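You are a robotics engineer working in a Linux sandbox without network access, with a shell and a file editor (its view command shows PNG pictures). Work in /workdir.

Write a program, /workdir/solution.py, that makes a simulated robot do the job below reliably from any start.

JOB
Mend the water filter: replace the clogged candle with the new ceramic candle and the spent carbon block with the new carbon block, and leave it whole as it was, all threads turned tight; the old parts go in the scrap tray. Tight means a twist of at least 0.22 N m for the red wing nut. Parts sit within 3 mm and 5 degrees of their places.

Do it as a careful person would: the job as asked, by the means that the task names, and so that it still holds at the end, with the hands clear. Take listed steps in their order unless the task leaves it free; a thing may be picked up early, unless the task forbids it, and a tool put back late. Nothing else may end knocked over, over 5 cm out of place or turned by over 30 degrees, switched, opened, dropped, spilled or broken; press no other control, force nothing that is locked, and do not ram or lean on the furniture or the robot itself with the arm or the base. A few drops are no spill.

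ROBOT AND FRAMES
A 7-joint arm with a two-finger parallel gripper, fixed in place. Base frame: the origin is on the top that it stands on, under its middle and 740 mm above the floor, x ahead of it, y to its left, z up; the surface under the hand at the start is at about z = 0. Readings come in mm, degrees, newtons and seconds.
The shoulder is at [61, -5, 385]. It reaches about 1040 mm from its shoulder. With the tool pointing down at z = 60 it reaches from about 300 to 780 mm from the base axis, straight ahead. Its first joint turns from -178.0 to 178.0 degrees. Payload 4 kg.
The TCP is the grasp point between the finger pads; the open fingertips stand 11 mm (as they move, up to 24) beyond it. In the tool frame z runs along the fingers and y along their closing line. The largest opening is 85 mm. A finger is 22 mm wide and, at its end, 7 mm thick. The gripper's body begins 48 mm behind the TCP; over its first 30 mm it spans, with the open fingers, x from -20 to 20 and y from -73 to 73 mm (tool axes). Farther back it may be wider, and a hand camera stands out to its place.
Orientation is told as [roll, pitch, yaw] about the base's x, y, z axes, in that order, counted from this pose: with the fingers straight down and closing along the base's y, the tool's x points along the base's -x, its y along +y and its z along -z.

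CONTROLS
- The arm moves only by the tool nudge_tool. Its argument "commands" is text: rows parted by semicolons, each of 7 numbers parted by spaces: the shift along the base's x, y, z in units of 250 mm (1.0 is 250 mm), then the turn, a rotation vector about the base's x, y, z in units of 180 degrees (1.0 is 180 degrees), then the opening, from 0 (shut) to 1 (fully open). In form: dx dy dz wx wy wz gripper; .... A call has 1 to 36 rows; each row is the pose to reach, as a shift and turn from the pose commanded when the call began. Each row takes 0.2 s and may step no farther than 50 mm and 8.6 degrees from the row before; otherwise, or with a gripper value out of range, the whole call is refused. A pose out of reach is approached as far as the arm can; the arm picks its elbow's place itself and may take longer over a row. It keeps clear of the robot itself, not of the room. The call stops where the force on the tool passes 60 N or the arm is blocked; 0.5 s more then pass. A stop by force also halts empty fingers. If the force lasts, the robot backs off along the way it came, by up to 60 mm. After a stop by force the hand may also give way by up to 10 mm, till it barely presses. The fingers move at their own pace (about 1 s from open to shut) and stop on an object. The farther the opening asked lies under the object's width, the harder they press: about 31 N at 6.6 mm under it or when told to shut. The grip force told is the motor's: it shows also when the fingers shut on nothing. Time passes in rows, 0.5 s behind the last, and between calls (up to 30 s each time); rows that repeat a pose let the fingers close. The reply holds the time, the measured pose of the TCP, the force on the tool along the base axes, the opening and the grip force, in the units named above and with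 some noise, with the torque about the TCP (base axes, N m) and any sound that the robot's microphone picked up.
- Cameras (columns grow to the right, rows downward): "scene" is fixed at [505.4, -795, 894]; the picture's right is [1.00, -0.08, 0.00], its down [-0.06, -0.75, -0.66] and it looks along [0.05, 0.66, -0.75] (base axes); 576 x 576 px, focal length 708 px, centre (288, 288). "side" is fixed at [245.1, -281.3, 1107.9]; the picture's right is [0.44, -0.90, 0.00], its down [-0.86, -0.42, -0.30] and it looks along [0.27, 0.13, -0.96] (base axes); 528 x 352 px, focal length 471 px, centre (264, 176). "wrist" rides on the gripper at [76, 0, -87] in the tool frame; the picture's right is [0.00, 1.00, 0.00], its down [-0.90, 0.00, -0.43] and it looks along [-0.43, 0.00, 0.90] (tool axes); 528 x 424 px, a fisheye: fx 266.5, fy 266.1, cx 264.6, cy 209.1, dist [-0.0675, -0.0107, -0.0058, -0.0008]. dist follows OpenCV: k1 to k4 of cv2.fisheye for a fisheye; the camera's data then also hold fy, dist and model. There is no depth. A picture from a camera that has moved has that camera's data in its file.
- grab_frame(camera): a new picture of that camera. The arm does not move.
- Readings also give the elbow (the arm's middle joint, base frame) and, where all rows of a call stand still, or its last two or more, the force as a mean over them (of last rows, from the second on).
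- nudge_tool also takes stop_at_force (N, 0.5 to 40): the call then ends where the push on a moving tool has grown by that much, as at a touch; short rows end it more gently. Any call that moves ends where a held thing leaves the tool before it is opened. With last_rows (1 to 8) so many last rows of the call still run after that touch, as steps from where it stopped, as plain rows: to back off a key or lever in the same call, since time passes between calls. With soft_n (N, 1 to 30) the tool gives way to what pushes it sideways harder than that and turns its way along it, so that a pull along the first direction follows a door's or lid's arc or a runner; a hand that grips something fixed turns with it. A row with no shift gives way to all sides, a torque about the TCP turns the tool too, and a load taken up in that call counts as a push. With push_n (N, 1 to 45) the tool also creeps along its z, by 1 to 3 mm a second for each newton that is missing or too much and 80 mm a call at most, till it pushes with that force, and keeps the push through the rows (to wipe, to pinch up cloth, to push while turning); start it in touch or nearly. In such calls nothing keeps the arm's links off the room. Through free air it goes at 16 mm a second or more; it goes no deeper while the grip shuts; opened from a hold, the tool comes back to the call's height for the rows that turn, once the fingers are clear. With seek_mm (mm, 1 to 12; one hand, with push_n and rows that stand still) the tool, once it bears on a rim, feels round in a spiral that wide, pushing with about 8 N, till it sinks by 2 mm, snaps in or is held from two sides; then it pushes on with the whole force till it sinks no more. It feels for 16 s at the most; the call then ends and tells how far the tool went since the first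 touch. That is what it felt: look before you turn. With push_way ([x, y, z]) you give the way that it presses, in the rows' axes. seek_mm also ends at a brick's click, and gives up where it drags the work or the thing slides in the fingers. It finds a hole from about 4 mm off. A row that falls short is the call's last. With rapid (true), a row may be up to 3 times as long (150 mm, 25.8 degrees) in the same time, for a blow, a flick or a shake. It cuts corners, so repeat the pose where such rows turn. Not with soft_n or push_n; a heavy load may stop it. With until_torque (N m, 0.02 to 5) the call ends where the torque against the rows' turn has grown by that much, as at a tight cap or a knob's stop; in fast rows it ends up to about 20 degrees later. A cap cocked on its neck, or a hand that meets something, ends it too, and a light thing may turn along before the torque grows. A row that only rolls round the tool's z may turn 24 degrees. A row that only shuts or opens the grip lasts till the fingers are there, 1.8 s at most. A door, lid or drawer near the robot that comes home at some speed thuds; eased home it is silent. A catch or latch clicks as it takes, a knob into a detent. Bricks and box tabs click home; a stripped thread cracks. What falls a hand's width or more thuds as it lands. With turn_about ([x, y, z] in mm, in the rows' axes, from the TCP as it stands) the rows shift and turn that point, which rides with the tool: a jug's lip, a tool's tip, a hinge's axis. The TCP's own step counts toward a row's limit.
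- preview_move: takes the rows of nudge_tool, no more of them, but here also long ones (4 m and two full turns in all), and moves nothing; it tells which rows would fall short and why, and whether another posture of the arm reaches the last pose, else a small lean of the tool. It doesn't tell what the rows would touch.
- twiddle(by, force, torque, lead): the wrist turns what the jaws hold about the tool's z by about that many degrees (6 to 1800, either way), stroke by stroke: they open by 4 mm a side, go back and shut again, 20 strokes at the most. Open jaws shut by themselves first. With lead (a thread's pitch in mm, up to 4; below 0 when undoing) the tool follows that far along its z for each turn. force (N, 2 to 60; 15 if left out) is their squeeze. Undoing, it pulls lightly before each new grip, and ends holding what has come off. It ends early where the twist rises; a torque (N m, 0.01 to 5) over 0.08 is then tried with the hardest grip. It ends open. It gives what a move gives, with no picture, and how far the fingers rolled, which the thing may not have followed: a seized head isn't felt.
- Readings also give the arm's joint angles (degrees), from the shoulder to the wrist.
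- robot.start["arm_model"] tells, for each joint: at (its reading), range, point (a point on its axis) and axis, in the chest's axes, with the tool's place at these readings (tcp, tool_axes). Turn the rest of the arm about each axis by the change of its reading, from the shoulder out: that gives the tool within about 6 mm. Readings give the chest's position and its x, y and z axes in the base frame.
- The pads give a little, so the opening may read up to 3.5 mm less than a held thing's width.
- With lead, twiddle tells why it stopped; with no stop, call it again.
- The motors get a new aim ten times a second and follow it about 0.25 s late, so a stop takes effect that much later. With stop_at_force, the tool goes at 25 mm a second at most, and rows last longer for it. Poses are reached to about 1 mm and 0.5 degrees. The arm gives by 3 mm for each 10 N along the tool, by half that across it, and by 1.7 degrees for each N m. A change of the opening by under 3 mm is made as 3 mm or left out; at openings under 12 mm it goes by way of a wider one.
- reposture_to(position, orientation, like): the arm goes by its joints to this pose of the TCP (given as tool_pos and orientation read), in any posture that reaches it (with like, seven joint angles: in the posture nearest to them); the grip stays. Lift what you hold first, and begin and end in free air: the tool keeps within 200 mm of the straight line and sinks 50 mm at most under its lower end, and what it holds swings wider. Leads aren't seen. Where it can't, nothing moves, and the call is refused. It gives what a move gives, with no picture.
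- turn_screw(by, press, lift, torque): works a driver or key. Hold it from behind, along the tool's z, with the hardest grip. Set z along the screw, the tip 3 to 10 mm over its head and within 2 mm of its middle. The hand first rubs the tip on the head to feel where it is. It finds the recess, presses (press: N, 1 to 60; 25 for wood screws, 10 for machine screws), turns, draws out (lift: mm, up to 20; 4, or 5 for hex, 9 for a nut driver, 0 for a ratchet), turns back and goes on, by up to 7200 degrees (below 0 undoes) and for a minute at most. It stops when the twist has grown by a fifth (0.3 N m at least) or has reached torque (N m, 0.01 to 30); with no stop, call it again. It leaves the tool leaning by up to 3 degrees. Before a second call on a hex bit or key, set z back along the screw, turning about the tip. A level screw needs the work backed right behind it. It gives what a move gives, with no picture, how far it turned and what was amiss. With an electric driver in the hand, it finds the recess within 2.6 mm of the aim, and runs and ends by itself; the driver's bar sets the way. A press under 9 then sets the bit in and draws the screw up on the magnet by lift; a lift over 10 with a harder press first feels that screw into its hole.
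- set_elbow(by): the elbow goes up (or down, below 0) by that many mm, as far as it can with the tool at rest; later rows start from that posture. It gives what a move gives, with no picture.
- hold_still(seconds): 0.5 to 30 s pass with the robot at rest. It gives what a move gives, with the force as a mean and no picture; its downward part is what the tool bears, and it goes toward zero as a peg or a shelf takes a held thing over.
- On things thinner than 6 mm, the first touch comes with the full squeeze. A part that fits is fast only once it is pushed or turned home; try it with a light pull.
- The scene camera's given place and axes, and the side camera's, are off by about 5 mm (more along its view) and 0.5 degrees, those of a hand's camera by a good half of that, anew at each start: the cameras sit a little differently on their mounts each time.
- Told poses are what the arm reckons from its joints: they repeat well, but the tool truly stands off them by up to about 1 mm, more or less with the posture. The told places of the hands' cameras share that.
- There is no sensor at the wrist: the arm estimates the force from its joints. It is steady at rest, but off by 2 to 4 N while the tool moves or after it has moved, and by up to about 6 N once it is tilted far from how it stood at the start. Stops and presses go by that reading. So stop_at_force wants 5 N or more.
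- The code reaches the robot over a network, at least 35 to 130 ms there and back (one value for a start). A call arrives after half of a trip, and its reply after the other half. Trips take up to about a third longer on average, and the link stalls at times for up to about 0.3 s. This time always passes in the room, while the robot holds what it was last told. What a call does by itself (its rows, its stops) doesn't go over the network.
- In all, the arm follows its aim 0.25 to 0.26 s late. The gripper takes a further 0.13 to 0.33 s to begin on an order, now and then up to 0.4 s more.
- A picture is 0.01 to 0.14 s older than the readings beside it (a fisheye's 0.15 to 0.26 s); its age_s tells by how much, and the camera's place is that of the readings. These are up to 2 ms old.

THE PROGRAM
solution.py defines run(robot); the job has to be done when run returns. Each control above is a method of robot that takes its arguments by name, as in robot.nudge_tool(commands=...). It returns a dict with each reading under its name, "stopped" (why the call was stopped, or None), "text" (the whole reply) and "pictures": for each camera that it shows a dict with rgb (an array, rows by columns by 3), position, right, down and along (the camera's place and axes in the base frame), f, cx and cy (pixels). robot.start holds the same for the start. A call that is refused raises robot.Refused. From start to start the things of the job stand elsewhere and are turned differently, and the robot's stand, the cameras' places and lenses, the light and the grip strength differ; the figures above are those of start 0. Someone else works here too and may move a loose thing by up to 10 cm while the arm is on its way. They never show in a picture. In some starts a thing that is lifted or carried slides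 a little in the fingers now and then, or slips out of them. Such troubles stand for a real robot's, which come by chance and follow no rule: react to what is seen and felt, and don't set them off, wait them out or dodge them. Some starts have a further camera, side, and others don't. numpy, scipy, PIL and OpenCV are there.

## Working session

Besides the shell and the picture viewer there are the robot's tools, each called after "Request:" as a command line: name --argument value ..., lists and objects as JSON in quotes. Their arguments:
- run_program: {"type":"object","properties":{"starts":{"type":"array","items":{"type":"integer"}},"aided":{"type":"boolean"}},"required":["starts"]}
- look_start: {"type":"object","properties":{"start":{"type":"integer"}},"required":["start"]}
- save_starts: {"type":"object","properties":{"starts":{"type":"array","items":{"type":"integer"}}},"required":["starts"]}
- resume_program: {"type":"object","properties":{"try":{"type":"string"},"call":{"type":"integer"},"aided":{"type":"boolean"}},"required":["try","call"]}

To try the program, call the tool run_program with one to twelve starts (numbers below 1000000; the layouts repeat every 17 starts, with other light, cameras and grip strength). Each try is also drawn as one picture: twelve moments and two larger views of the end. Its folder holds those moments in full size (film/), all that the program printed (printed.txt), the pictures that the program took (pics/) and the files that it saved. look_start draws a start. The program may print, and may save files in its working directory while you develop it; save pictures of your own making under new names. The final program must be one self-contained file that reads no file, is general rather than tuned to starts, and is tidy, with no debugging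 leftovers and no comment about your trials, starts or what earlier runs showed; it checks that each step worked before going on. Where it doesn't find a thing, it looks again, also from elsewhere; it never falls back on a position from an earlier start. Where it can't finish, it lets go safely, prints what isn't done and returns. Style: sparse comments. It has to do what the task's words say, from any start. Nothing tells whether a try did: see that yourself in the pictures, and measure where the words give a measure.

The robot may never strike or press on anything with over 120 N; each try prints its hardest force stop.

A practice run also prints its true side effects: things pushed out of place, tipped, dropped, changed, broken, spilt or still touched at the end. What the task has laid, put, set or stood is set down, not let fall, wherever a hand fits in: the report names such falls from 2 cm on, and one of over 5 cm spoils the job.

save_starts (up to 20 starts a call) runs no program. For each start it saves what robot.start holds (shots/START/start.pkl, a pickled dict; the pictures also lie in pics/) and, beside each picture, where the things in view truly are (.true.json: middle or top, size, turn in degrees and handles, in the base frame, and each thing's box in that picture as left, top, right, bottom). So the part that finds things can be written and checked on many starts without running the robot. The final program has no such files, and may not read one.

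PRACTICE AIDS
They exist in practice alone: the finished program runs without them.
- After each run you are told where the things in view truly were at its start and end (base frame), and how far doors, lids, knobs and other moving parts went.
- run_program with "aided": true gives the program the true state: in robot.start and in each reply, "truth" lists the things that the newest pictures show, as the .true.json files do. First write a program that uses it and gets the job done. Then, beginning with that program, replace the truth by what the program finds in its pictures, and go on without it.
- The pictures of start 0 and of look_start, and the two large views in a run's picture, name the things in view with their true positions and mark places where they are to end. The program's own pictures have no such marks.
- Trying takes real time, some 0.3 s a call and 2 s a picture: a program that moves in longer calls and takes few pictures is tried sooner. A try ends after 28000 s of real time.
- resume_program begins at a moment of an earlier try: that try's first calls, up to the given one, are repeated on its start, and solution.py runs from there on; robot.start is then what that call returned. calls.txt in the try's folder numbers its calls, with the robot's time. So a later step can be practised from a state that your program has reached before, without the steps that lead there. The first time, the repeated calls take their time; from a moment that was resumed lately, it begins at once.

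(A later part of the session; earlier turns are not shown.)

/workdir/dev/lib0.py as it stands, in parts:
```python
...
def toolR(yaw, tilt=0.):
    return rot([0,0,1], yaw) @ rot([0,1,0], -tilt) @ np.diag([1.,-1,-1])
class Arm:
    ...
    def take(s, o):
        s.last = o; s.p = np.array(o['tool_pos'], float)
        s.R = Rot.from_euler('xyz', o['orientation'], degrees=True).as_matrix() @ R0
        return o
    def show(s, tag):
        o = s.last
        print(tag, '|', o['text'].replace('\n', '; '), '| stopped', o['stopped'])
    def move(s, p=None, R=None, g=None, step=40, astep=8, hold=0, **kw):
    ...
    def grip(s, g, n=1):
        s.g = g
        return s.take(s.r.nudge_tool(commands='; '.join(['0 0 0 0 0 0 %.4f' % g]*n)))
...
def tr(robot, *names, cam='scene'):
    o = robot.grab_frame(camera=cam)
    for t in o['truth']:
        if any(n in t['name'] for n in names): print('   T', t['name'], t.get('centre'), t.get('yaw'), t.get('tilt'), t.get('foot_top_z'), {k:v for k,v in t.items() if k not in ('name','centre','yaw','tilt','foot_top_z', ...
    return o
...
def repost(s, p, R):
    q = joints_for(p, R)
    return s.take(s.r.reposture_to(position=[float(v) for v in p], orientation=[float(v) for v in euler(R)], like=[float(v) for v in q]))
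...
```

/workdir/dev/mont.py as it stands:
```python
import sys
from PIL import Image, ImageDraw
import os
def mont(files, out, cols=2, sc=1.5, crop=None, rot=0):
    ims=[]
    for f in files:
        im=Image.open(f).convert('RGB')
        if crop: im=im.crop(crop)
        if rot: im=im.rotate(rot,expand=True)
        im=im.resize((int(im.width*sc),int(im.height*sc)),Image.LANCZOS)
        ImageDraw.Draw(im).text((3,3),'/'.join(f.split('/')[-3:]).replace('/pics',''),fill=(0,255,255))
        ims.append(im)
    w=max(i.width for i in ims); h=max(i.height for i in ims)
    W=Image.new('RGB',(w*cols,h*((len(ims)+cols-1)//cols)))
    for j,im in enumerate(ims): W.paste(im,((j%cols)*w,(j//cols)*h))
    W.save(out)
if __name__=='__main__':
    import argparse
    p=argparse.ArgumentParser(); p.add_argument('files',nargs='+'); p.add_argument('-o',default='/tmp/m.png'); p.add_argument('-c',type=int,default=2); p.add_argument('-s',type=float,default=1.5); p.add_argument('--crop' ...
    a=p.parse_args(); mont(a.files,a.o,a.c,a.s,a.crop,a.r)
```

Request:
run_program --starts '[0]' --aided true

```text
start 0: the program ran to its end; ended at 99 s after 10 calls; force stops 0; side effects: none; picture: runs/005_start0/film.png
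truly, at the start (base frame, mm): filter base middle [614.0, -102.0, 94.0], turned -56.0 degrees; new ceramic candle middle [274.0, -116.0, 55.0], turned 129.0 degrees; filter bell middle [572.0, -51.0, 98.0], turned -56.0 degrees; new carbon block middle [454.0, 81.0, 54.0], turned 12.0 degrees; filter bell middle [636.0, -145.0, 98.0], turned -56.0 degrees; clamp bar middle [604.0, -98.0, 163.0], turned -56.0 degrees; red wing nut middle [604.0, -98.0, 178.0], turned -56.0 degrees; clogged candle middle [572.0, -51.0, 85.0], turned -56.0 degrees; spent carbon block middle [636.0, -145.0, 84.0], turned -56.0 degrees; twin scrap top [757.0, -375.0, 4.0], turned -45.0 degrees; leaflet middle [535.0, 298.0, 133.0], turned -48.0 degrees
truly, at the end (base frame, mm): filter base middle [614.0, -102.0, 94.0], turned -56.0 degrees; new ceramic candle middle [274.0, -116.0, 55.0], turned 129.0 degrees; filter bell middle [572.0, -51.0, 98.0], turned -56.0 degrees; new carbon block middle [454.0, 81.0, 54.0], turned 12.0 degrees; filter bell middle [636.0, -145.0, 98.0], turned -56.0 degrees; clamp bar middle [604.0, -98.0, 163.0], turned -56.0 degrees; red wing nut middle [604.0, -98.0, 180.0], turned -56.0 degrees; clogged candle middle [572.0, -51.0, 85.0], turned -56.0 degrees; spent carbon block middle [636.0, -145.0, 84.0], turned -56.0 degrees; twin scrap top [757.0, -375.0, 4.0], turned -45.0 degrees; scrap tray middle [757.0, -375.0, 18.0], turned -45.0 degrees; leaflet middle [535.0, 298.0, 133.0], turned -48.0 degrees
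rep | 7.9 [449.9,-99.8,350.2] [0.1,-0.2,179.9] [0.6,0.8,1.1] [-0.03,0.24,-0.09] 85.1 0.2 j=[-13, 16, 2, 98, 0, 66, 15] 
at nut | 10.4 [604.5,-98.2,193.7] [-0.1,0.2,-145.8] [0.3,2.2,1.3] [-0.23,0.02,0.05] 60.5 0.1 j=[-14, 45, -5, 80, 4, 55, 41] 
grip | 12.3 [604.4,-97.8,193.4] [0.0,0.3,-145.8] [2.2,1.5,2.0] [0.05,0.08,0.12] 41.1 30.8 j=[-14, 45, -5, 80, 4, 55, 41] mean force: [1.28, 1.54, 1.45]
   T red wing nut [604.0, -98.0, 178.0] -56.0 0 [169.0, 187.0] {}
tw | 55.6 [603.8,-98.0,194.4] [-0.3,0.3,-146.1] [0.3,0.7,1.0] [0.01,-0.01,0.1] 60.7 0.0 j=[-14, 45, -6, 80, 5, 55, 41] mean force: [0.33, 0.71, 1.0]; fingers rolled: -360.0; strokes: 4
   T filter base [614.0, -102.0, 94.0] -56.0 0 [0.0, 187.0] {}
   T red wing nut [604.0, -98.0, 179.0] -56.0 0 [170.0, 188.0] {}
tw | 98.8 [603.7,-98.2,196.1] [-0.6,0.4,-145.6] [1.6,2.0,0.8] [-0.09,0.23,-0.2] 60.7 0.0 j=[-15, 45, -7, 80, 6, 56, 41] mean force: [1.53, 2.05, 0.74]; fingers rolled: -360.0; strokes: 4
   T filter base [614.0, -102.0, 94.0] -56.0 0 [0.0, 187.0] {}
   T red wing nut [604.0, -98.0, 180.0] -56.0 0 [171.0, 189.0] {}
```

```bash
cd /workdir && cat >> dev/lib0.py <<'E'
def rows(s, rr, **kw):
    o = s.take(s.r.nudge_tool(commands='; '.join(' '.join('%.5f' % v for v in np.r_[np.asarray(d,float)/250, np.asarray(w,float)/180, g]) for d, w, g in rr), **kw))
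    s.g = rr[-1][2]
    return o
Arm.rows = rows
E
cat > dev/e3.py <<'E'
def run(robot):
    t0=time.time()
    a = Arm(robot)
    a.move(a.p+[0,0,50])
    a.repost([450, -100, 350], toolR(0)); a.show('rep')
    c = np.array([604., -98, 0]); G=52/85
    a.move(c + [0,0,230], toolR(34-180), g=G, step=20, astep=8)
    a.move(c + [0,0,193]); a.show('at nut')
    z = 193
    for k in range(34):
        a.grip(0)
        a.rows([([0,0,0.625*i/8],[0,0,22.5*i],0) for i in range(1,9)]); z += .625
        a.show('turned %d' % k)
        p = a.p.copy()
        if k >= 8:
            a.rows([([0,0,2],[0,0,0],0)]*3); a.show('   pull')
            if a.last['force'][2] > -2.5 and k > 8 and a.p[2]-p[2] > 1.6:
                a.rows([([0,0,2],[0,0,0],0)]*3); a.show('   pull more')
                if a.last['force'][2] > -4: break
                a.rows([([0,0,-2],[0,0,0],0)])
            a.rows([([0,0,-2],[0,0,0],0)])
        a.rows([([0,0,0],[0,0,0],G)]+[([0,0,0],[0,0,-22.5*i],G) for i in range(1,9)])
        if k%4==3: tr(robot, 'nut', cam='wrist'); print(time.time()-t0)
    tr(robot, 'nut', cam='wrist')
    a.move(a.p+[0,0,30]); tr(robot, 'nut', cam='wrist'); print(time.time()-t0)
E
cat dev/lib0.py dev/e3.py > solution.py
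```

```text
(no output)
```

Request:
run_program --starts '[0]' --aided true

```text
start 0: the program ran to its end; ended at 129 s after 58 calls; force stops 0; side effects: twin nut is still touched; picture: runs/006_start0/film.png
truly, at the start (base frame, mm): filter base middle [614.0, -102.0, 94.0], turned -56.0 degrees; new ceramic candle middle [274.0, -116.0, 55.0], turned 129.0 degrees; filter bell middle [572.0, -51.0, 98.0], turned -56.0 degrees; new carbon block middle [454.0, 81.0, 54.0], turned 12.0 degrees; filter bell middle [636.0, -145.0, 98.0], turned -56.0 degrees; clamp bar middle [604.0, -98.0, 163.0], turned -56.0 degrees; red wing nut middle [604.0, -98.0, 178.0], turned -56.0 degrees; clogged candle middle [572.0, -51.0, 85.0], turned -56.0 degrees; spent carbon block middle [636.0, -145.0, 84.0], turned -56.0 degrees; twin scrap top [757.0, -375.0, 4.0], turned -45.0 degrees; leaflet middle [535.0, 298.0, 133.0], turned -48.0 degrees
truly, at the end (base frame, mm): filter base middle [614.0, -102.0, 94.0], turned -56.0 degrees; new ceramic candle middle [274.0, -116.0, 55.0], turned 129.0 degrees; filter bell middle [572.0, -51.0, 98.0], turned -56.0 degrees; new carbon block middle [454.0, 81.0, 54.0], turned 12.0 degrees; filter bell middle [636.0, -145.0, 98.0], turned -56.0 degrees; clamp bar middle [604.0, -98.0, 163.0], turned -56.0 degrees; red wing nut middle [604.0, -97.0, 220.0], turned 126.0 degrees; clogged candle middle [572.0, -51.0, 85.0], turned -56.0 degrees; spent carbon block middle [636.0, -145.0, 84.0], turned -56.0 degrees; twin scrap top [757.0, -375.0, 4.0], turned -45.0 degrees; scrap tray middle [757.0, -375.0, 18.0], turned -45.0 degrees; leaflet middle [535.0, 298.0, 133.0], turned -48.0 degrees
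.2712471485138
turned 4 | 51.9 [603.6,-97.8,196.0] [0.2,0.3,-145.8] [-0.9,0.3,0.8] [-0.16,-0.08,0.1] 41.1 30.1 j=[-37, 57, -55, 80, 48, 68, 11] 
turned 5 | 60.4 [604.0,-97.9,196.8] [0.2,0.3,-145.7] [2.9,0.4,-0.3] [-0.11,0.21,-0.06] 41.1 30.7 j=[-37, 57, -55, 80, 48, 68, 11] 
turned 6 | 68.5 [603.6,-98.2,197.4] [0.2,0.3,-145.8] [-0.9,1.1,0.7] [-0.21,-0.03,0.13] 41.1 30.9 j=[-37, 57, -55, 80, 48, 68, 11] 
turned 7 | 76.6 [603.3,-98.0,198.0] [0.1,0.2,-145.7] [-2.4,-0.2,0.1] [-0.31,-0.34,0.11] 41.1 30.8 j=[-37, 57, -55, 79, 48, 68, 11] 
   T red wing nut [604.0, -98.0, 183.0] -56.0 0 [174.0, 192.0] {}
122.18618083000183
turned 8 | 84.5 [603.7,-97.9,198.2] [0.2,0.3,-145.7] [0.7,2.5,0.3] [-0.13,0.16,0.13] 41.1 30.6 j=[-37, 57, -56, 80, 48, 68, 11] 
   pull | 85.6 [603.7,-98.0,198.2] [0.1,0.4,-145.9] [2.0,1.7,-4.8] [-0.07,0.18,0.17] 41.1 30.0 j=[-37, 57, -55, 79, 48, 68, 11] mean force: [2.19, 1.76, -4.2]
turned 9 | 94.4 [603.7,-98.1,199.1] [0.1,0.3,-145.9] [-1.5,1.0,-0.6] [0.1,-0.16,0.12] 41.1 30.6 j=[-37, 57, -56, 79, 48, 68, 11] 
   pull | 95.5 [603.8,-98.0,199.1] [-0.1,0.0,-146.0] [-0.3,0.0,-4.2] [0.17,-0.23,0.07] 41.1 30.4 j=[-37, 57, -56, 79, 48, 69, 11] mean force: [0.13, 0.11, -4.11]
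turned 10 | 104.3 [603.5,-97.9,200.0] [0.1,0.5,-145.7] [-1.5,1.8,0.1] [-0.12,-0.2,-0.14] 41.1 30.7 j=[-38, 57, -56, 80, 48, 68, 11] 
   pull | 105.4 [603.6,-97.9,200.0] [0.0,0.1,-145.9] [0.9,-1.5,-4.6] [-0.04,-0.22,-0.03] 41.1 30.2 j=[-37, 57, -56, 79, 48, 69, 11] mean force: [0.62, -0.33, -3.94]
turned 11 | 114.9 [603.7,-97.8,200.2] [-0.1,0.4,-146.0] [0.2,-2.2,0.7] [-0.01,0.08,0.09] 41.1 30.7 j=[-37, 57, -56, 79, 48, 68, 11] 
   pull | 116.1 [603.6,-97.6,201.6] [-0.1,0.4,-146.0] [0.2,-1.0,-1.2] [-0.25,0.03,0.04] 41.1 30.6 j=[-37, 57, -56, 79, 48, 69, 11] mean force: [0.41, -0.92, -0.58]
   T red wing nut [604.0, -98.0, 185.0] -54.0 0 [176.0, 194.0] {}
189.90887308120728
turned 12 | 124.5 [603.5,-97.8,200.3] [0.1,0.3,-145.8] [1.0,-0.1,0.8] [0.06,0.22,0.03] 41.1 30.9 j=[-38, 57, -56, 79, 48, 69, 11] 
   pull | 125.7 [603.3,-97.4,202.1] [0.1,0.3,-145.9] [0.1,-2.2,-0.8] [0.09,-0.09,-0.02] 41.1 30.8 j=[-37, 57, -56, 79, 48, 69, 11] mean force: [0.16, -1.91, -0.86]
   pull more | 126.9 [603.4,-97.5,203.7] [0.2,0.2,-145.9] [0.6,-2.2,-1.6] [-0.07,-0.06,-0.09] 41.1 31.4 j=[-37, 57, -56, 79, 48, 69, 11] mean force: [0.64, -2.15, -1.52]
   T red wing nut [604.0, -97.0, 189.0] 126.0 0 [180.0, 198.0] {}
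   T red wing nut [604.0, -97.0, 220.0] 126.0 0 [211.0, 229.0] {}
206.03318309783936
```

```bash
cd /workdir && head -9 runs/006_start0/printed.txt; tail -12 runs/006_start0/calls.txt; ls runs/006_start0/pics; cd runs/006_start0/pics;  python3 /workdir/dev/mont.py $(ls *_wrist.png | tail -4) -r 180 -s 1.6 -o /tmp/a.png
```

```text
rep | 7.9 [449.9,-99.8,350.2] [0.1,-0.2,179.9] [0.6,0.8,1.1] [-0.03,0.24,-0.09] 85.1 0.2 j=[-13, 16, 2, 98, 0, 66, 15] 
at nut | 13.1 [603.6,-98.0,193.2] [-0.1,0.2,34.0] [0.2,-0.7,0.3] [0.3,0.02,-0.08] 52.4 0.1 j=[7, 47, 31, 81, -26, 59, -116] 
turned 0 | 18.1 [603.8,-98.0,193.5] [0.3,0.1,-146.1] [-1.1,-0.1,1.3] [-0.41,-0.18,0.0] 41.1 30.5 j=[-37, 57, -54, 80, 48, 67, 11] 
turned 1 | 26.9 [603.1,-98.6,194.1] [0.2,0.1,-146.0] [-0.1,-0.4,0.5] [-0.41,-0.15,0.06] 41.1 30.8 j=[-37, 57, -55, 80, 48, 68, 11] 
turned 2 | 35.5 [603.7,-98.1,194.8] [0.2,0.3,-145.8] [-2.0,1.9,0.7] [-0.2,-0.14,0.04] 41.1 30.3 j=[-37, 57, -55, 80, 48, 68, 11] 
turned 3 | 43.7 [603.8,-98.1,195.7] [0.2,0.3,-145.7] [-2.2,1.8,0.4] [-0.37,-0.26,0.01] 41.1 31.4 j=[-37, 57, -55, 80, 48, 68, 11] 
   T red wing nut [604.0, -98.0, 180.0] -57.0 0 [171.0, 189.0] {}
70.2712471485138
turned 4 | 51.9 [603.6,-97.8,196.0] [0.2,0.3,-145.8] [-0.9,0.3,0.8] [-0.16,-0.08,0.1] 41.1 30.1 j=[-37, 57, -55, 80, 48, 68, 11] 
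47 114.9 s nudge_tool
48 116.1 s nudge_tool
49 116.9 s nudge_tool
50 120.3 s nudge_tool
51 120.4 s grab_frame
52 121.8 s nudge_tool
53 124.5 s nudge_tool
54 125.7 s nudge_tool
55 126.9 s nudge_tool
56 127.0 s grab_frame
57 128.5 s nudge_tool
58 128.6 s grab_frame
000_scene.json
000_scene.png
000_side.json
000_side.png
000_wrist.json
000_wrist.png
024_wrist.json
024_wrist.png
042_wrist.json
042_wrist.png
069_wrist.json
069_wrist.png
075_wrist.json
075_wrist.png
077_wrist.json
077_wrist.png
```

View /tmp/a.png

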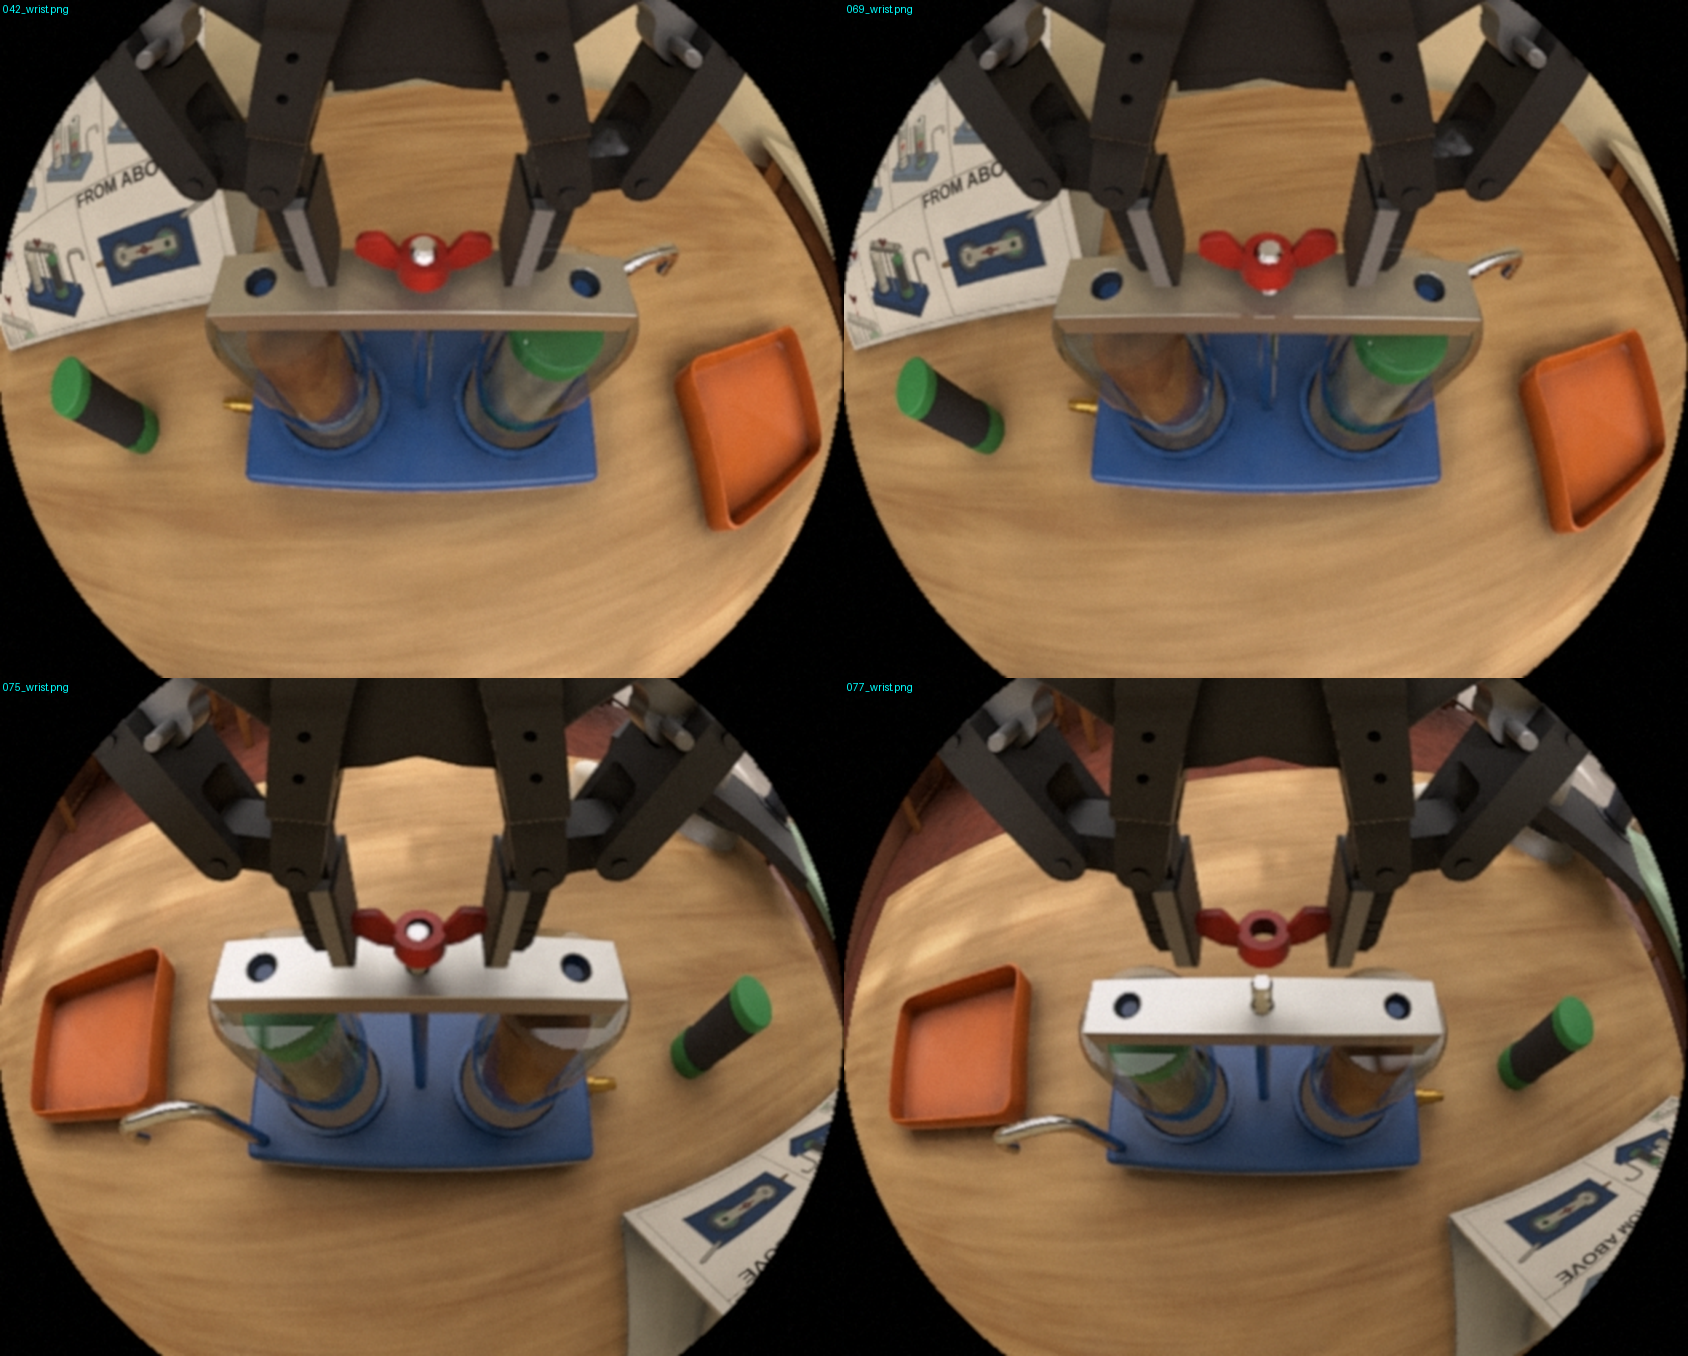

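```bash
cd /workdir && cat > dev/e4.py <<'E'
def run(robot):
    t0=time.time()
    a = Arm(robot) if 'tool_pos' in robot.start else None
    if a is None:
        robot.start.update(robot.hold_still(seconds=0.5)); a = Arm(robot)
    a.g = 0
    c = np.array([604., -98, 0]); u = np.array([np.cos(np.radians(-56)), np.sin(np.radians(-56)), 0]); v = np.array([-u[1], u[0], 0])
    Z = np.array([0,0,1.])
    def down(p, z, tag):
        a.move(p + Z*(z+8)); a.move(p + Z*(z-6), step=2, stop_at_force=5); a.show(tag)
    pn = c - v*130
    a.move(pn + Z*240, toolR(34)); down(pn, 24, 'nut down'); a.grip(60/85); a.move(pn + Z*60); tr(robot, 'nut', cam='wrist')
    a.move(pn + Z*240)
    # bar
    a.move(c + Z*240, toolR(-56), g=50/85); a.move(c + Z*178); a.grip(0); a.show('bar grip'); tr(robot, 'bar', cam='wrist')
    a.move(c + Z*188, step=2); a.show('bar up'); a.move(c + Z*240, step=20); a.show('bar up'); tr(robot, 'bar', 'bell', cam='wrist')
    pb = c - v*210
    a.move(pb + Z*240); a.move(pb + Z*60); tr(robot, 'bar', cam='wrist'); a.move(pb + Z*30); a.move(pb + Z*15, step=2, stop_at_force=5); a.show('bar down'); a.grip(60/85); a.move(pb + Z*80); tr(robot, 'bar', cam='wrist')
    a.move(pb + Z*240)
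    for s, h, pp in ((1, -56, c + u*130 - v*130), (-1, -56+0, c - v*0 + v*150 - u*20)):
        p = c + u*57*s
        a.move(p + Z*240, toolR(h), g=1); tr(robot, 'bell', cam='wrist')
        a.move(p + Z*150); a.grip(0); a.show('bell grip'); tr(robot, 'bell', cam='wrist')
        for i in range(4):
            a.move(p + Z*(150+3*(i+1)), step=2); a.show('  bell up')
        a.move(p + Z*285, step=20); a.show('bell up'); tr(robot, 'bell', 'base', cam='wrist')
        a.move(pp + Z*285); down(pp, 120, 'bell down'); a.grip(1); a.move(pp + Z*240); tr(robot, 'bell', cam='wrist')
    print(time.time()-t0)
E
cat dev/lib0.py dev/e4.py > solution.py
```

```text
(no output)
```

Request:
resume_program --try "006_start0" --call 57 --aided true

```text
start 0: the program ran to its end; ended at 200 s after 57 calls; force stops 0; side effects: none; picture: runs/007_start0/film.png
truly, at the start (base frame, mm): filter base middle [614.0, -102.0, 94.0], turned -56.0 degrees; new ceramic candle middle [274.0, -116.0, 55.0], turned 129.0 degrees; filter bell middle [572.0, -51.0, 98.0], turned -56.0 degrees; new carbon block middle [454.0, 81.0, 54.0], turned 12.0 degrees; filter bell middle [636.0, -145.0, 98.0], turned -56.0 degrees; clamp bar middle [604.0, -98.0, 163.0], turned -56.0 degrees; red wing nut middle [604.0, -98.0, 178.0], turned -56.0 degrees; clogged candle middle [572.0, -51.0, 85.0], turned -56.0 degrees; spent carbon block middle [636.0, -145.0, 84.0], turned -56.0 degrees; twin scrap top [757.0, -375.0, 4.0], turned -45.0 degrees; leaflet middle [535.0, 298.0, 133.0], turned -48.0 degrees
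truly, at the end (base frame, mm): filter base middle [614.0, -102.0, 94.0], turned -56.0 degrees; new ceramic candle middle [274.0, -116.0, 55.0], turned 129.0 degrees; filter bell middle [572.0, -52.0, 98.0], turned -57.0 degrees; new carbon block middle [454.0, 81.0, 54.0], turned 12.0 degrees; filter bell middle [569.0, -278.0, 68.0], turned -56.0 degrees; clamp bar middle [430.0, -215.0, 6.0], turned -56.0 degrees; red wing nut middle [496.0, -170.0, 9.0], turned 126.0 degrees; clogged candle middle [572.0, -51.0, 85.0], turned -56.0 degrees; spent carbon block middle [636.0, -145.0, 84.0], turned -56.0 degrees; twin scrap top [757.0, -375.0, 4.0], turned -45.0 degrees; leaflet middle [535.0, 298.0, 133.0], turned -48.0 degrees; scrap tray middle [757.0, -375.0, 18.0], turned -45.0 degrees
ll up | 170.3 [635.6,-144.9,162.3] [-0.1,-0.1,124.0] [0.6,1.1,-1.8] [-0.06,0.0,-0.02] 58.3 30.9 j=[-30, 57, -34, 71, 32, 62, -62] 
bell up | 172.3 [636.3,-145.5,284.7] [-0.1,-0.2,124.0] [0.6,-1.1,0.2] [0.22,0.04,0.14] 58.3 29.9 j=[-30, 49, -36, 62, 27, 77, -58] 
   T filter base [614.0, -102.0, 94.0] -56.0 0 [0.0, 187.0] {}
   T filter bell [572.0, -51.0, 98.0] -56.0 0 [30.0, 165.0] {}
   T filter bell [636.0, -145.0, 232.0] -56.0 0 [165.0, 300.0] {}
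bell down | 177.2 [568.8,-278.5,120.0] [-0.1,-0.1,124.0] [-1.2,0.6,1.3] [0.02,-0.24,-0.08] 58.3 30.6 j=[-45, 59, -32, 75, 34, 55, -50] stopped in row 7: the force on the tool changed by as much as was asked; the commanded pose now lies on the row's line, as far along as the tool got STOP
   T filter bell [572.0, -51.0, 98.0] -56.0 0 [30.0, 165.0] {}
   T filter bell [569.0, -278.0, 68.0] -56.0 0 [0.0, 135.0] {}
   T filter bell [572.0, -51.0, 98.0] -56.0 0 [30.0, 165.0] {}
   T filter bell [569.0, -278.0, 68.0] -56.0 0 [0.0, 135.0] {}
bell grip | 185.2 [572.2,-51.0,149.8] [0.0,0.0,124.1] [0.9,1.1,0.8] [-0.21,0.08,0.04] 58.3 30.9 j=[-25, 50, -32, 90, 32, 50, -76] mean force: [0.62, 1.05, 0.72]
   T filter bell [572.0, -51.0, 98.0] -56.0 0 [30.0, 165.0] {}
   T filter bell [569.0, -278.0, 68.0] -56.0 0 [0.0, 135.0] {}
  bell up | 186.2 [572.2,-51.0,153.2] [0.0,0.0,124.1] [0.5,1.6,-0.7] [-0.09,0.01,-0.08] 58.3 30.8 j=[-25, 49, -32, 90, 32, 50, -76] 
  bell up | 187.2 [571.9,-51.1,155.9] [0.0,0.0,124.1] [0.8,1.2,-1.3] [-0.08,-0.02,-0.17] 58.3 30.4 j=[-25, 49, -33, 90, 32, 50, -76] 
  bell up | 188.2 [572.7,-50.1,158.5] [0.0,0.0,124.1] [-0.8,0.7,-2.6] [0.06,-0.27,-0.13] 58.3 30.6 j=[-25, 49, -33, 90, 32, 51, -75] 
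  bell up | 189.2 [572.3,-51.5,162.1] [0.0,0.0,124.1] [-0.3,0.6,-0.6] [0.09,0.02,-0.21] 58.3 30.6 j=[-25, 48, -33, 90, 32, 51, -75] 
bell up | 191.1 [571.7,-50.3,257.4] [0.0,0.0,124.1] [-0.3,0.0,-0.3] [0.1,-0.11,0.03] 3.5 1.0 j=[-27, 41, -38, 84, 27, 64, -71] stopped in row 6: the held thing left the tool; the commanded pose is now the measured one STOP
   T filter base [614.0, -102.0, 94.0] -56.0 0 [0.0, 187.0] {}
   T filter bell [572.0, -52.0, 98.0] -57.0 0 [30.0, 165.0] {}
   T filter bell [569.0, -278.0, 68.0] -56.0 0 [0.0, 135.0] {}
bell down | 196.2 [716.7,2.7,113.8] [0.1,0.0,124.1] [1.2,0.7,1.1] [0.15,0.01,0.08] 0.0 24.5 j=[-11, 68, -31, 53, 31, 66, -72] 
   T filter bell [572.0, -52.0, 98.0] -57.0 0 [30.0, 165.0] {}
   T filter bell [569.0, -278.0, 68.0] -56.0 0 [0.0, 135.0] {}
84.93528914451599
```

```bash
cd /workdir && head -24 runs/007_start0/printed.txt | cut -c1-170; tail -22 runs/007_start0/calls.txt | tr '\n' ';'; cd runs/007_start0/pics;  python3 /workdir/dev/mont.py $(ls *_wrist.png | tail -13 | head -12) -r 180 -s 0.9 -c 4 -o /tmp/a.png
```

```text
nut down | 134.4 [496.1,-170.6,23.3] [-0.2,-0.1,-145.9] [-0.2,0.6,2.1] [-0.04,-0.04,-0.05] 41.1 31.0 j=[-48, 66, -43, 100, 66, 43, 2] stopped in row 7: the force on the t
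   T red wing nut [496.0, -170.0, 9.0] 126.0 0 [0.0, 18.0] {}
bar grip | 144.5 [603.3,-98.1,178.1] [0.1,-0.1,124.0] [-0.1,1.1,-0.5] [-0.26,-0.09,0.03] 26.0 30.8 j=[-28, 51, -34, 80, 31, 58, -68] mean force: [-0.05, 0.28, 0.23]
   T clamp bar [603.0, -98.0, 163.0] -56.0 0 [157.0, 169.0] {}
bar up | 146.2 [604.1,-98.2,188.4] [0.1,-0.1,123.9] [0.4,-0.1,-1.7] [0.08,-0.04,-0.1] 26.0 30.7 j=[-29, 50, -34, 80, 30, 59, -68] 
bar up | 147.4 [604.0,-98.1,240.0] [0.1,-0.1,123.9] [-1.6,0.9,-2.3] [-0.09,-0.22,0.01] 26.0 31.0 j=[-29, 47, -36, 76, 28, 66, -66] 
   T filter bell [572.0, -51.0, 98.0] -56.0 0 [30.0, 165.0] {}
   T filter bell [636.0, -145.0, 98.0] -56.0 0 [30.0, 165.0] {}
   T clamp bar [604.0, -98.0, 225.0] -56.0 0 [219.0, 231.0] {}
   T clamp bar [430.0, -215.0, 45.0] -56.0 0 [39.0, 51.0] {}
bar down | 154.3 [430.0,-215.2,23.6] [0.1,0.0,124.0] [-1.8,1.3,1.9] [-0.16,-0.25,-0.02] 26.0 31.1 j=[-44, 56, -20, 109, 46, 23, -67] stopped in row 5: the force on the to
   T clamp bar [430.0, -215.0, 6.0] -56.0 0 [0.0, 12.0] {}
   T filter bell [572.0, -51.0, 98.0] -56.0 0 [30.0, 165.0] {}
   T filter bell [636.0, -145.0, 98.0] -56.0 0 [30.0, 165.0] {}
bell grip | 166.3 [636.4,-145.0,150.1] [-0.1,-0.1,124.0] [0.2,1.4,1.2] [-0.05,0.05,0.14] 58.3 30.2 j=[-30, 58, -33, 71, 32, 60, -62] mean force: [0.2, 1.32, 1.12]
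   T filter bell [572.0, -51.0, 98.0] -56.0 0 [30.0, 165.0] {}
   T filter bell [636.0, -145.0, 98.0] -56.0 0 [30.0, 165.0] {}
  bell up | 167.4 [636.2,-144.6,152.2] [-0.1,-0.1,124.0] [1.5,0.7,-0.5] [0.08,0.08,0.09] 58.3 30.4 j=[-30, 58, -33, 71, 32, 61, -62] 
  bell up | 168.4 [635.9,-145.9,156.3] [-0.1,-0.1,124.0] [1.9,1.3,-1.0] [0.0,0.35,-0.04] 58.3 30.6 j=[-30, 57, -33, 71, 32, 61, -62] 
  bell up | 169.3 [635.7,-145.1,158.9] [-0.1,-0.1,124.0] [0.0,1.5,-0.6] [-0.11,-0.12,0.0] 58.3 30.8 j=[-30, 57, -34, 71, 32, 61, -62] 
  bell up | 170.3 [635.6,-144.9,162.3] [-0.1,-0.1,124.0] [0.6,1.1,-1.8] [-0.06,0.0,-0.02] 58.3 30.9 j=[-30, 57, -34, 71, 32, 62, -62] 
bell up | 172.3 [636.3,-145.5,284.7] [-0.1,-0.2,124.0] [0.6,-1.1,0.2] [0.22,0.04,0.14] 58.3 29.9 j=[-30, 49, -36, 62, 27, 77, -58] 
   T filter base [614.0, -102.0, 94.0] -56.0 0 [0.0, 187.0] {}
   T filter bell [572.0, -51.0, 98.0] -56.0 0 [30.0, 165.0] {}
93 175.2 s nudge_tool;94 177.2 s nudge_tool;95 178.6 s nudge_tool;96 179.9 s nudge_tool;97 180.0 s grab_frame;98 181.8 s nudge_tool;99 181.9 s grab_frame;100 183.1 s nudge_tool;101 185.2 s nudge_tool;102 185.2 s grab_frame;103 186.2 s nudge_tool;104 187.2 s nudge_tool;105 188.2 s nudge_tool;106 189.2 s nudge_tool;107 191.1 s nudge_tool;108 191.2 s grab_frame;109 192.6 s nudge_tool;110 194.0 s nudge_tool;111 196.2 s nudge_tool;112 198.2 s nudge_tool;113 199.6 s nudge_tool;114 199.7 s grab_frame;
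```

View /tmp/a.png

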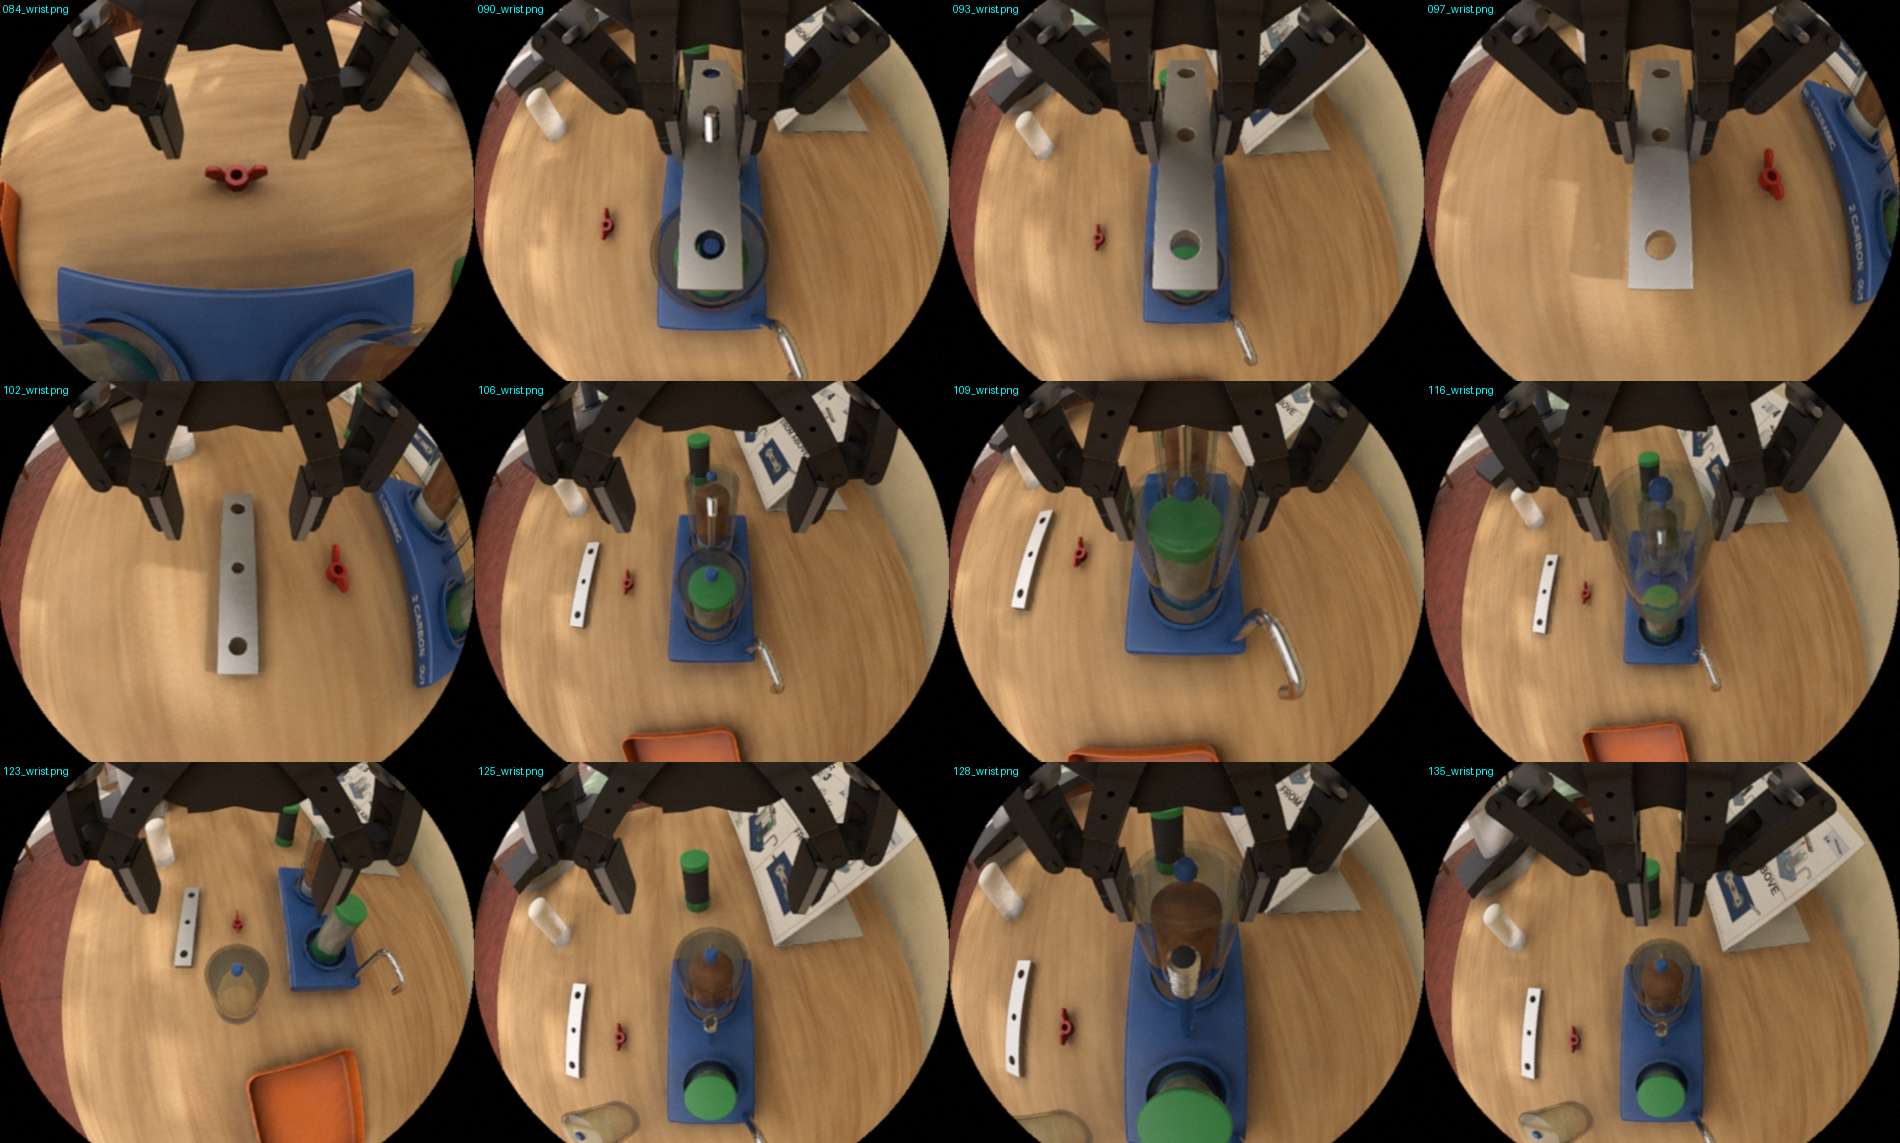

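```bash
cd /workdir && cat > dev/e5.py <<'E'
def run(robot):
    t0=time.time()
    a = Arm(robot); a.g = 1
    c = np.array([604., -98, 0]); u = np.array([np.cos(np.radians(-56)), np.sin(np.radians(-56)), 0]); v = np.array([-u[1], u[0], 0])
    Z = np.array([0,0,1.])
    def down(p, z, tag):
        a.move(p + Z*(z+8)); a.move(p + Z*(z-6), step=2, stop_at_force=5); a.show(tag)
    p = c - u*57; pp = c + v*150 - u*20
    a.grip(1)
    a.move(p + Z*240, toolR(124), g=1)
    a.move(p + Z*140); a.grip(0); a.show('bell grip'); tr(robot, 'bell', cam='wrist')
    a.move(p + Z*275, step=20); a.show('bell up'); tr(robot, 'bell', 'base', cam='wrist')
    a.move(pp + Z*275); down(pp, 110, 'bell down'); a.grip(1); a.move(pp + Z*240); tr(robot, 'bell', cam='wrist')
    for s, h, pp in ((-1, 124, c - u*150 - v*100), (1, -56, c + v*150 + u*60)):
        p = c + u*57*s
        a.move(p + Z*240, toolR(h), g=65/85); tr(robot, 'clog', 'spent', cam='wrist')
        a.move(p + Z*125); a.grip(0); a.show('old grip'); tr(robot, 'clog', 'spent', cam='wrist')
        for i in range(12):
            a.rows([([0,0,2],[0,0,0],0)]*3); a.show('  up')
        tr(robot, 'clog', 'spent', 'base', cam='wrist')
        a.move(p + Z*290, step=20); a.show('up'); tr(robot, 'clog', 'spent', 'base', cam='wrist')
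        a.move(pp + Z*290); down(pp, 95, 'down'); a.grip(65/85); a.move(pp + Z*240)
    a.move(c + Z*240 + v*20, toolR(-146), g=1); tr(robot, 'base', cam='wrist')
    a.move(c + Z*130 - v*70, toolR(-146, -20), g=1); tr(robot, 'base', cam='wrist')
    a.move(c + Z*240 - v*70)
    print(time.time()-t0)
E
cat dev/lib0.py dev/e5.py > solution.py
```

```text
(no output)
```

Request:
resume_program --try "007_start0" --call 107 --aided true

```text
start 0: the program ran to its end; ended at 392 s after 179 calls; force stops 0; side effects: none; picture: runs/008_start0/film.png
truly, at the start (base frame, mm): filter base middle [614.0, -102.0, 94.0], turned -56.0 degrees; new ceramic candle middle [274.0, -116.0, 55.0], turned 129.0 degrees; filter bell middle [572.0, -51.0, 98.0], turned -56.0 degrees; new carbon block middle [454.0, 81.0, 54.0], turned 12.0 degrees; filter bell middle [636.0, -145.0, 98.0], turned -56.0 degrees; clamp bar middle [604.0, -98.0, 163.0], turned -56.0 degrees; red wing nut middle [604.0, -98.0, 178.0], turned -56.0 degrees; clogged candle middle [572.0, -51.0, 85.0], turned -56.0 degrees; spent carbon block middle [636.0, -145.0, 84.0], turned -56.0 degrees; twin scrap top [757.0, -375.0, 4.0], turned -45.0 degrees; leaflet middle [535.0, 298.0, 133.0], turned -48.0 degrees
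truly, at the end (base frame, mm): filter base middle [597.0, -111.0, 94.0], turned -75.0 degrees; new ceramic candle middle [274.0, -116.0, 55.0], turned 129.0 degrees; filter bell middle [717.0, 2.0, 68.0], turned -57.0 degrees; new carbon block middle [454.0, 81.0, 54.0], turned 12.0 degrees; filter bell middle [569.0, -278.0, 68.0], turned -56.0 degrees; clamp bar middle [430.0, -215.0, 6.0], turned -56.0 degrees; red wing nut middle [496.0, -170.0, 9.0], turned 126.0 degrees; clogged candle middle [437.0, -28.0, 55.0], turned -56.0 degrees; spent carbon block middle [603.0, -159.0, 84.0], turned -76.0 degrees; twin scrap top [757.0, -375.0, 4.0], turned -45.0 degrees; scrap tray middle [757.0, -375.0, 18.0], turned -45.0 degrees; leaflet middle [535.0, 298.0, 133.0], turned -48.0 degrees
1.9 [547.1,-94.6,246.3] [0.1,0.0,42.0] [-0.5,-0.7,-1.6] [0.36,-0.14,-0.18] 0.0 25.0 j=[-43, 88, -118, 89, 88, 118, 175] mean force: [-0.45, -0.66, -1.36]
  up | 253.1 [547.0,-94.9,248.3] [0.1,0.0,42.0] [0.6,-1.2,0.3] [0.42,0.05,-0.22] 0.0 25.1 j=[-43, 88, -118, 88, 88, 118, 175] mean force: [0.62, -1.12, 0.22]
  up | 254.3 [547.3,-94.7,250.2] [0.1,0.0,42.0] [0.1,0.6,-1.2] [0.09,-0.04,-0.13] 0.0 25.2 j=[-43, 88, -118, 88, 88, 118, 175] mean force: [0.14, 0.62, -1.09]
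  up | 255.4 [547.1,-94.7,252.3] [0.1,0.0,42.0] [-0.4,1.1,-1.1] [-0.1,-0.07,-0.17] 0.0 25.0 j=[-43, 88, -118, 88, 88, 118, 175] mean force: [-0.34, 1.24, -1.07]
  up | 256.6 [547.2,-94.8,254.0] [0.1,0.0,42.0] [0.9,1.4,-2.0] [-0.06,0.12,-0.27] 0.0 25.5 j=[-43, 87, -118, 88, 88, 118, 175] mean force: [0.71, 1.36, -1.82]
  up | 257.8 [547.2,-94.8,256.0] [0.1,0.0,42.0] [0.4,0.3,-1.5] [0.18,0.12,-0.24] 0.0 25.1 j=[-43, 87, -118, 88, 88, 118, 175] mean force: [0.34, 0.25, -1.44]
  up | 259.0 [547.2,-94.6,258.1] [0.1,0.0,42.0] [0.7,2.2,-1.5] [-0.09,0.03,-0.31] 0.0 24.8 j=[-43, 87, -118, 88, 87, 118, 175] mean force: [0.64, 2.11, -1.42]
  up | 260.2 [547.0,-94.5,260.1] [0.1,0.0,42.0] [1.4,1.6,-0.4] [-0.03,0.11,-0.24] 0.0 24.7 j=[-42, 86, -118, 88, 87, 118, 175] mean force: [1.32, 1.62, -0.43]
   T filter base [614.0, -102.0, 94.0] -56.0 0 [0.0, 187.0] {}
   T clogged candle [437.0, -28.0, 55.0] -56.0 0 [0.0, 110.0] {}
   T spent carbon block [636.0, -145.0, 84.0] -56.0 0 [30.0, 137.0] {}
up | 261.0 [547.0,-94.5,260.1] [0.1,0.0,42.0] [1.4,1.6,-0.4] [-0.06,0.09,-0.22] 0.0 24.8 j=[-42, 87, -118, 88, 87, 118, 175] out of reach, approached as far as the arm can: row 1 (row 1: joint 6, 7 at its end (1 is at the shoulder); short by 18.0 mm and 0.0 degrees)
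   T filter base [614.0, -102.0, 94.0] -56.0 0 [0.0, 187.0] {}
   T clogged candle [437.0, -28.0, 55.0] -56.0 0 [0.0, 110.0] {}
   T spent carbon block [636.0, -145.0, 84.0] -56.0 0 [30.0, 137.0] {}
down | 385.0 [700.3,-127.6,96.0] [-3.2,-1.9,19.5] [-1.5,2.1,0.5] [-0.15,-0.23,-0.12] 0.0 24.9 j=[-34, 90, -92, 60, 94, 90, 174] out of reach, approached as far as the arm can: row 2 (row 2: joint 7 at its end (1 is at the shoulder); short by 4.0 mm and 1.0 degrees); stopped in row 3: the force on the tool changed by as much as was asked; the commanded pose now lies on the row's line, as far along as the tool got STOP
   T filter base [625.0, -109.0, 94.0] -62.0 0 [0.0, 187.0] {}
   T filter base [556.0, -126.0, 109.0] -67.0 34 [-3.0, 221.0] {}
194.3844747543335
```

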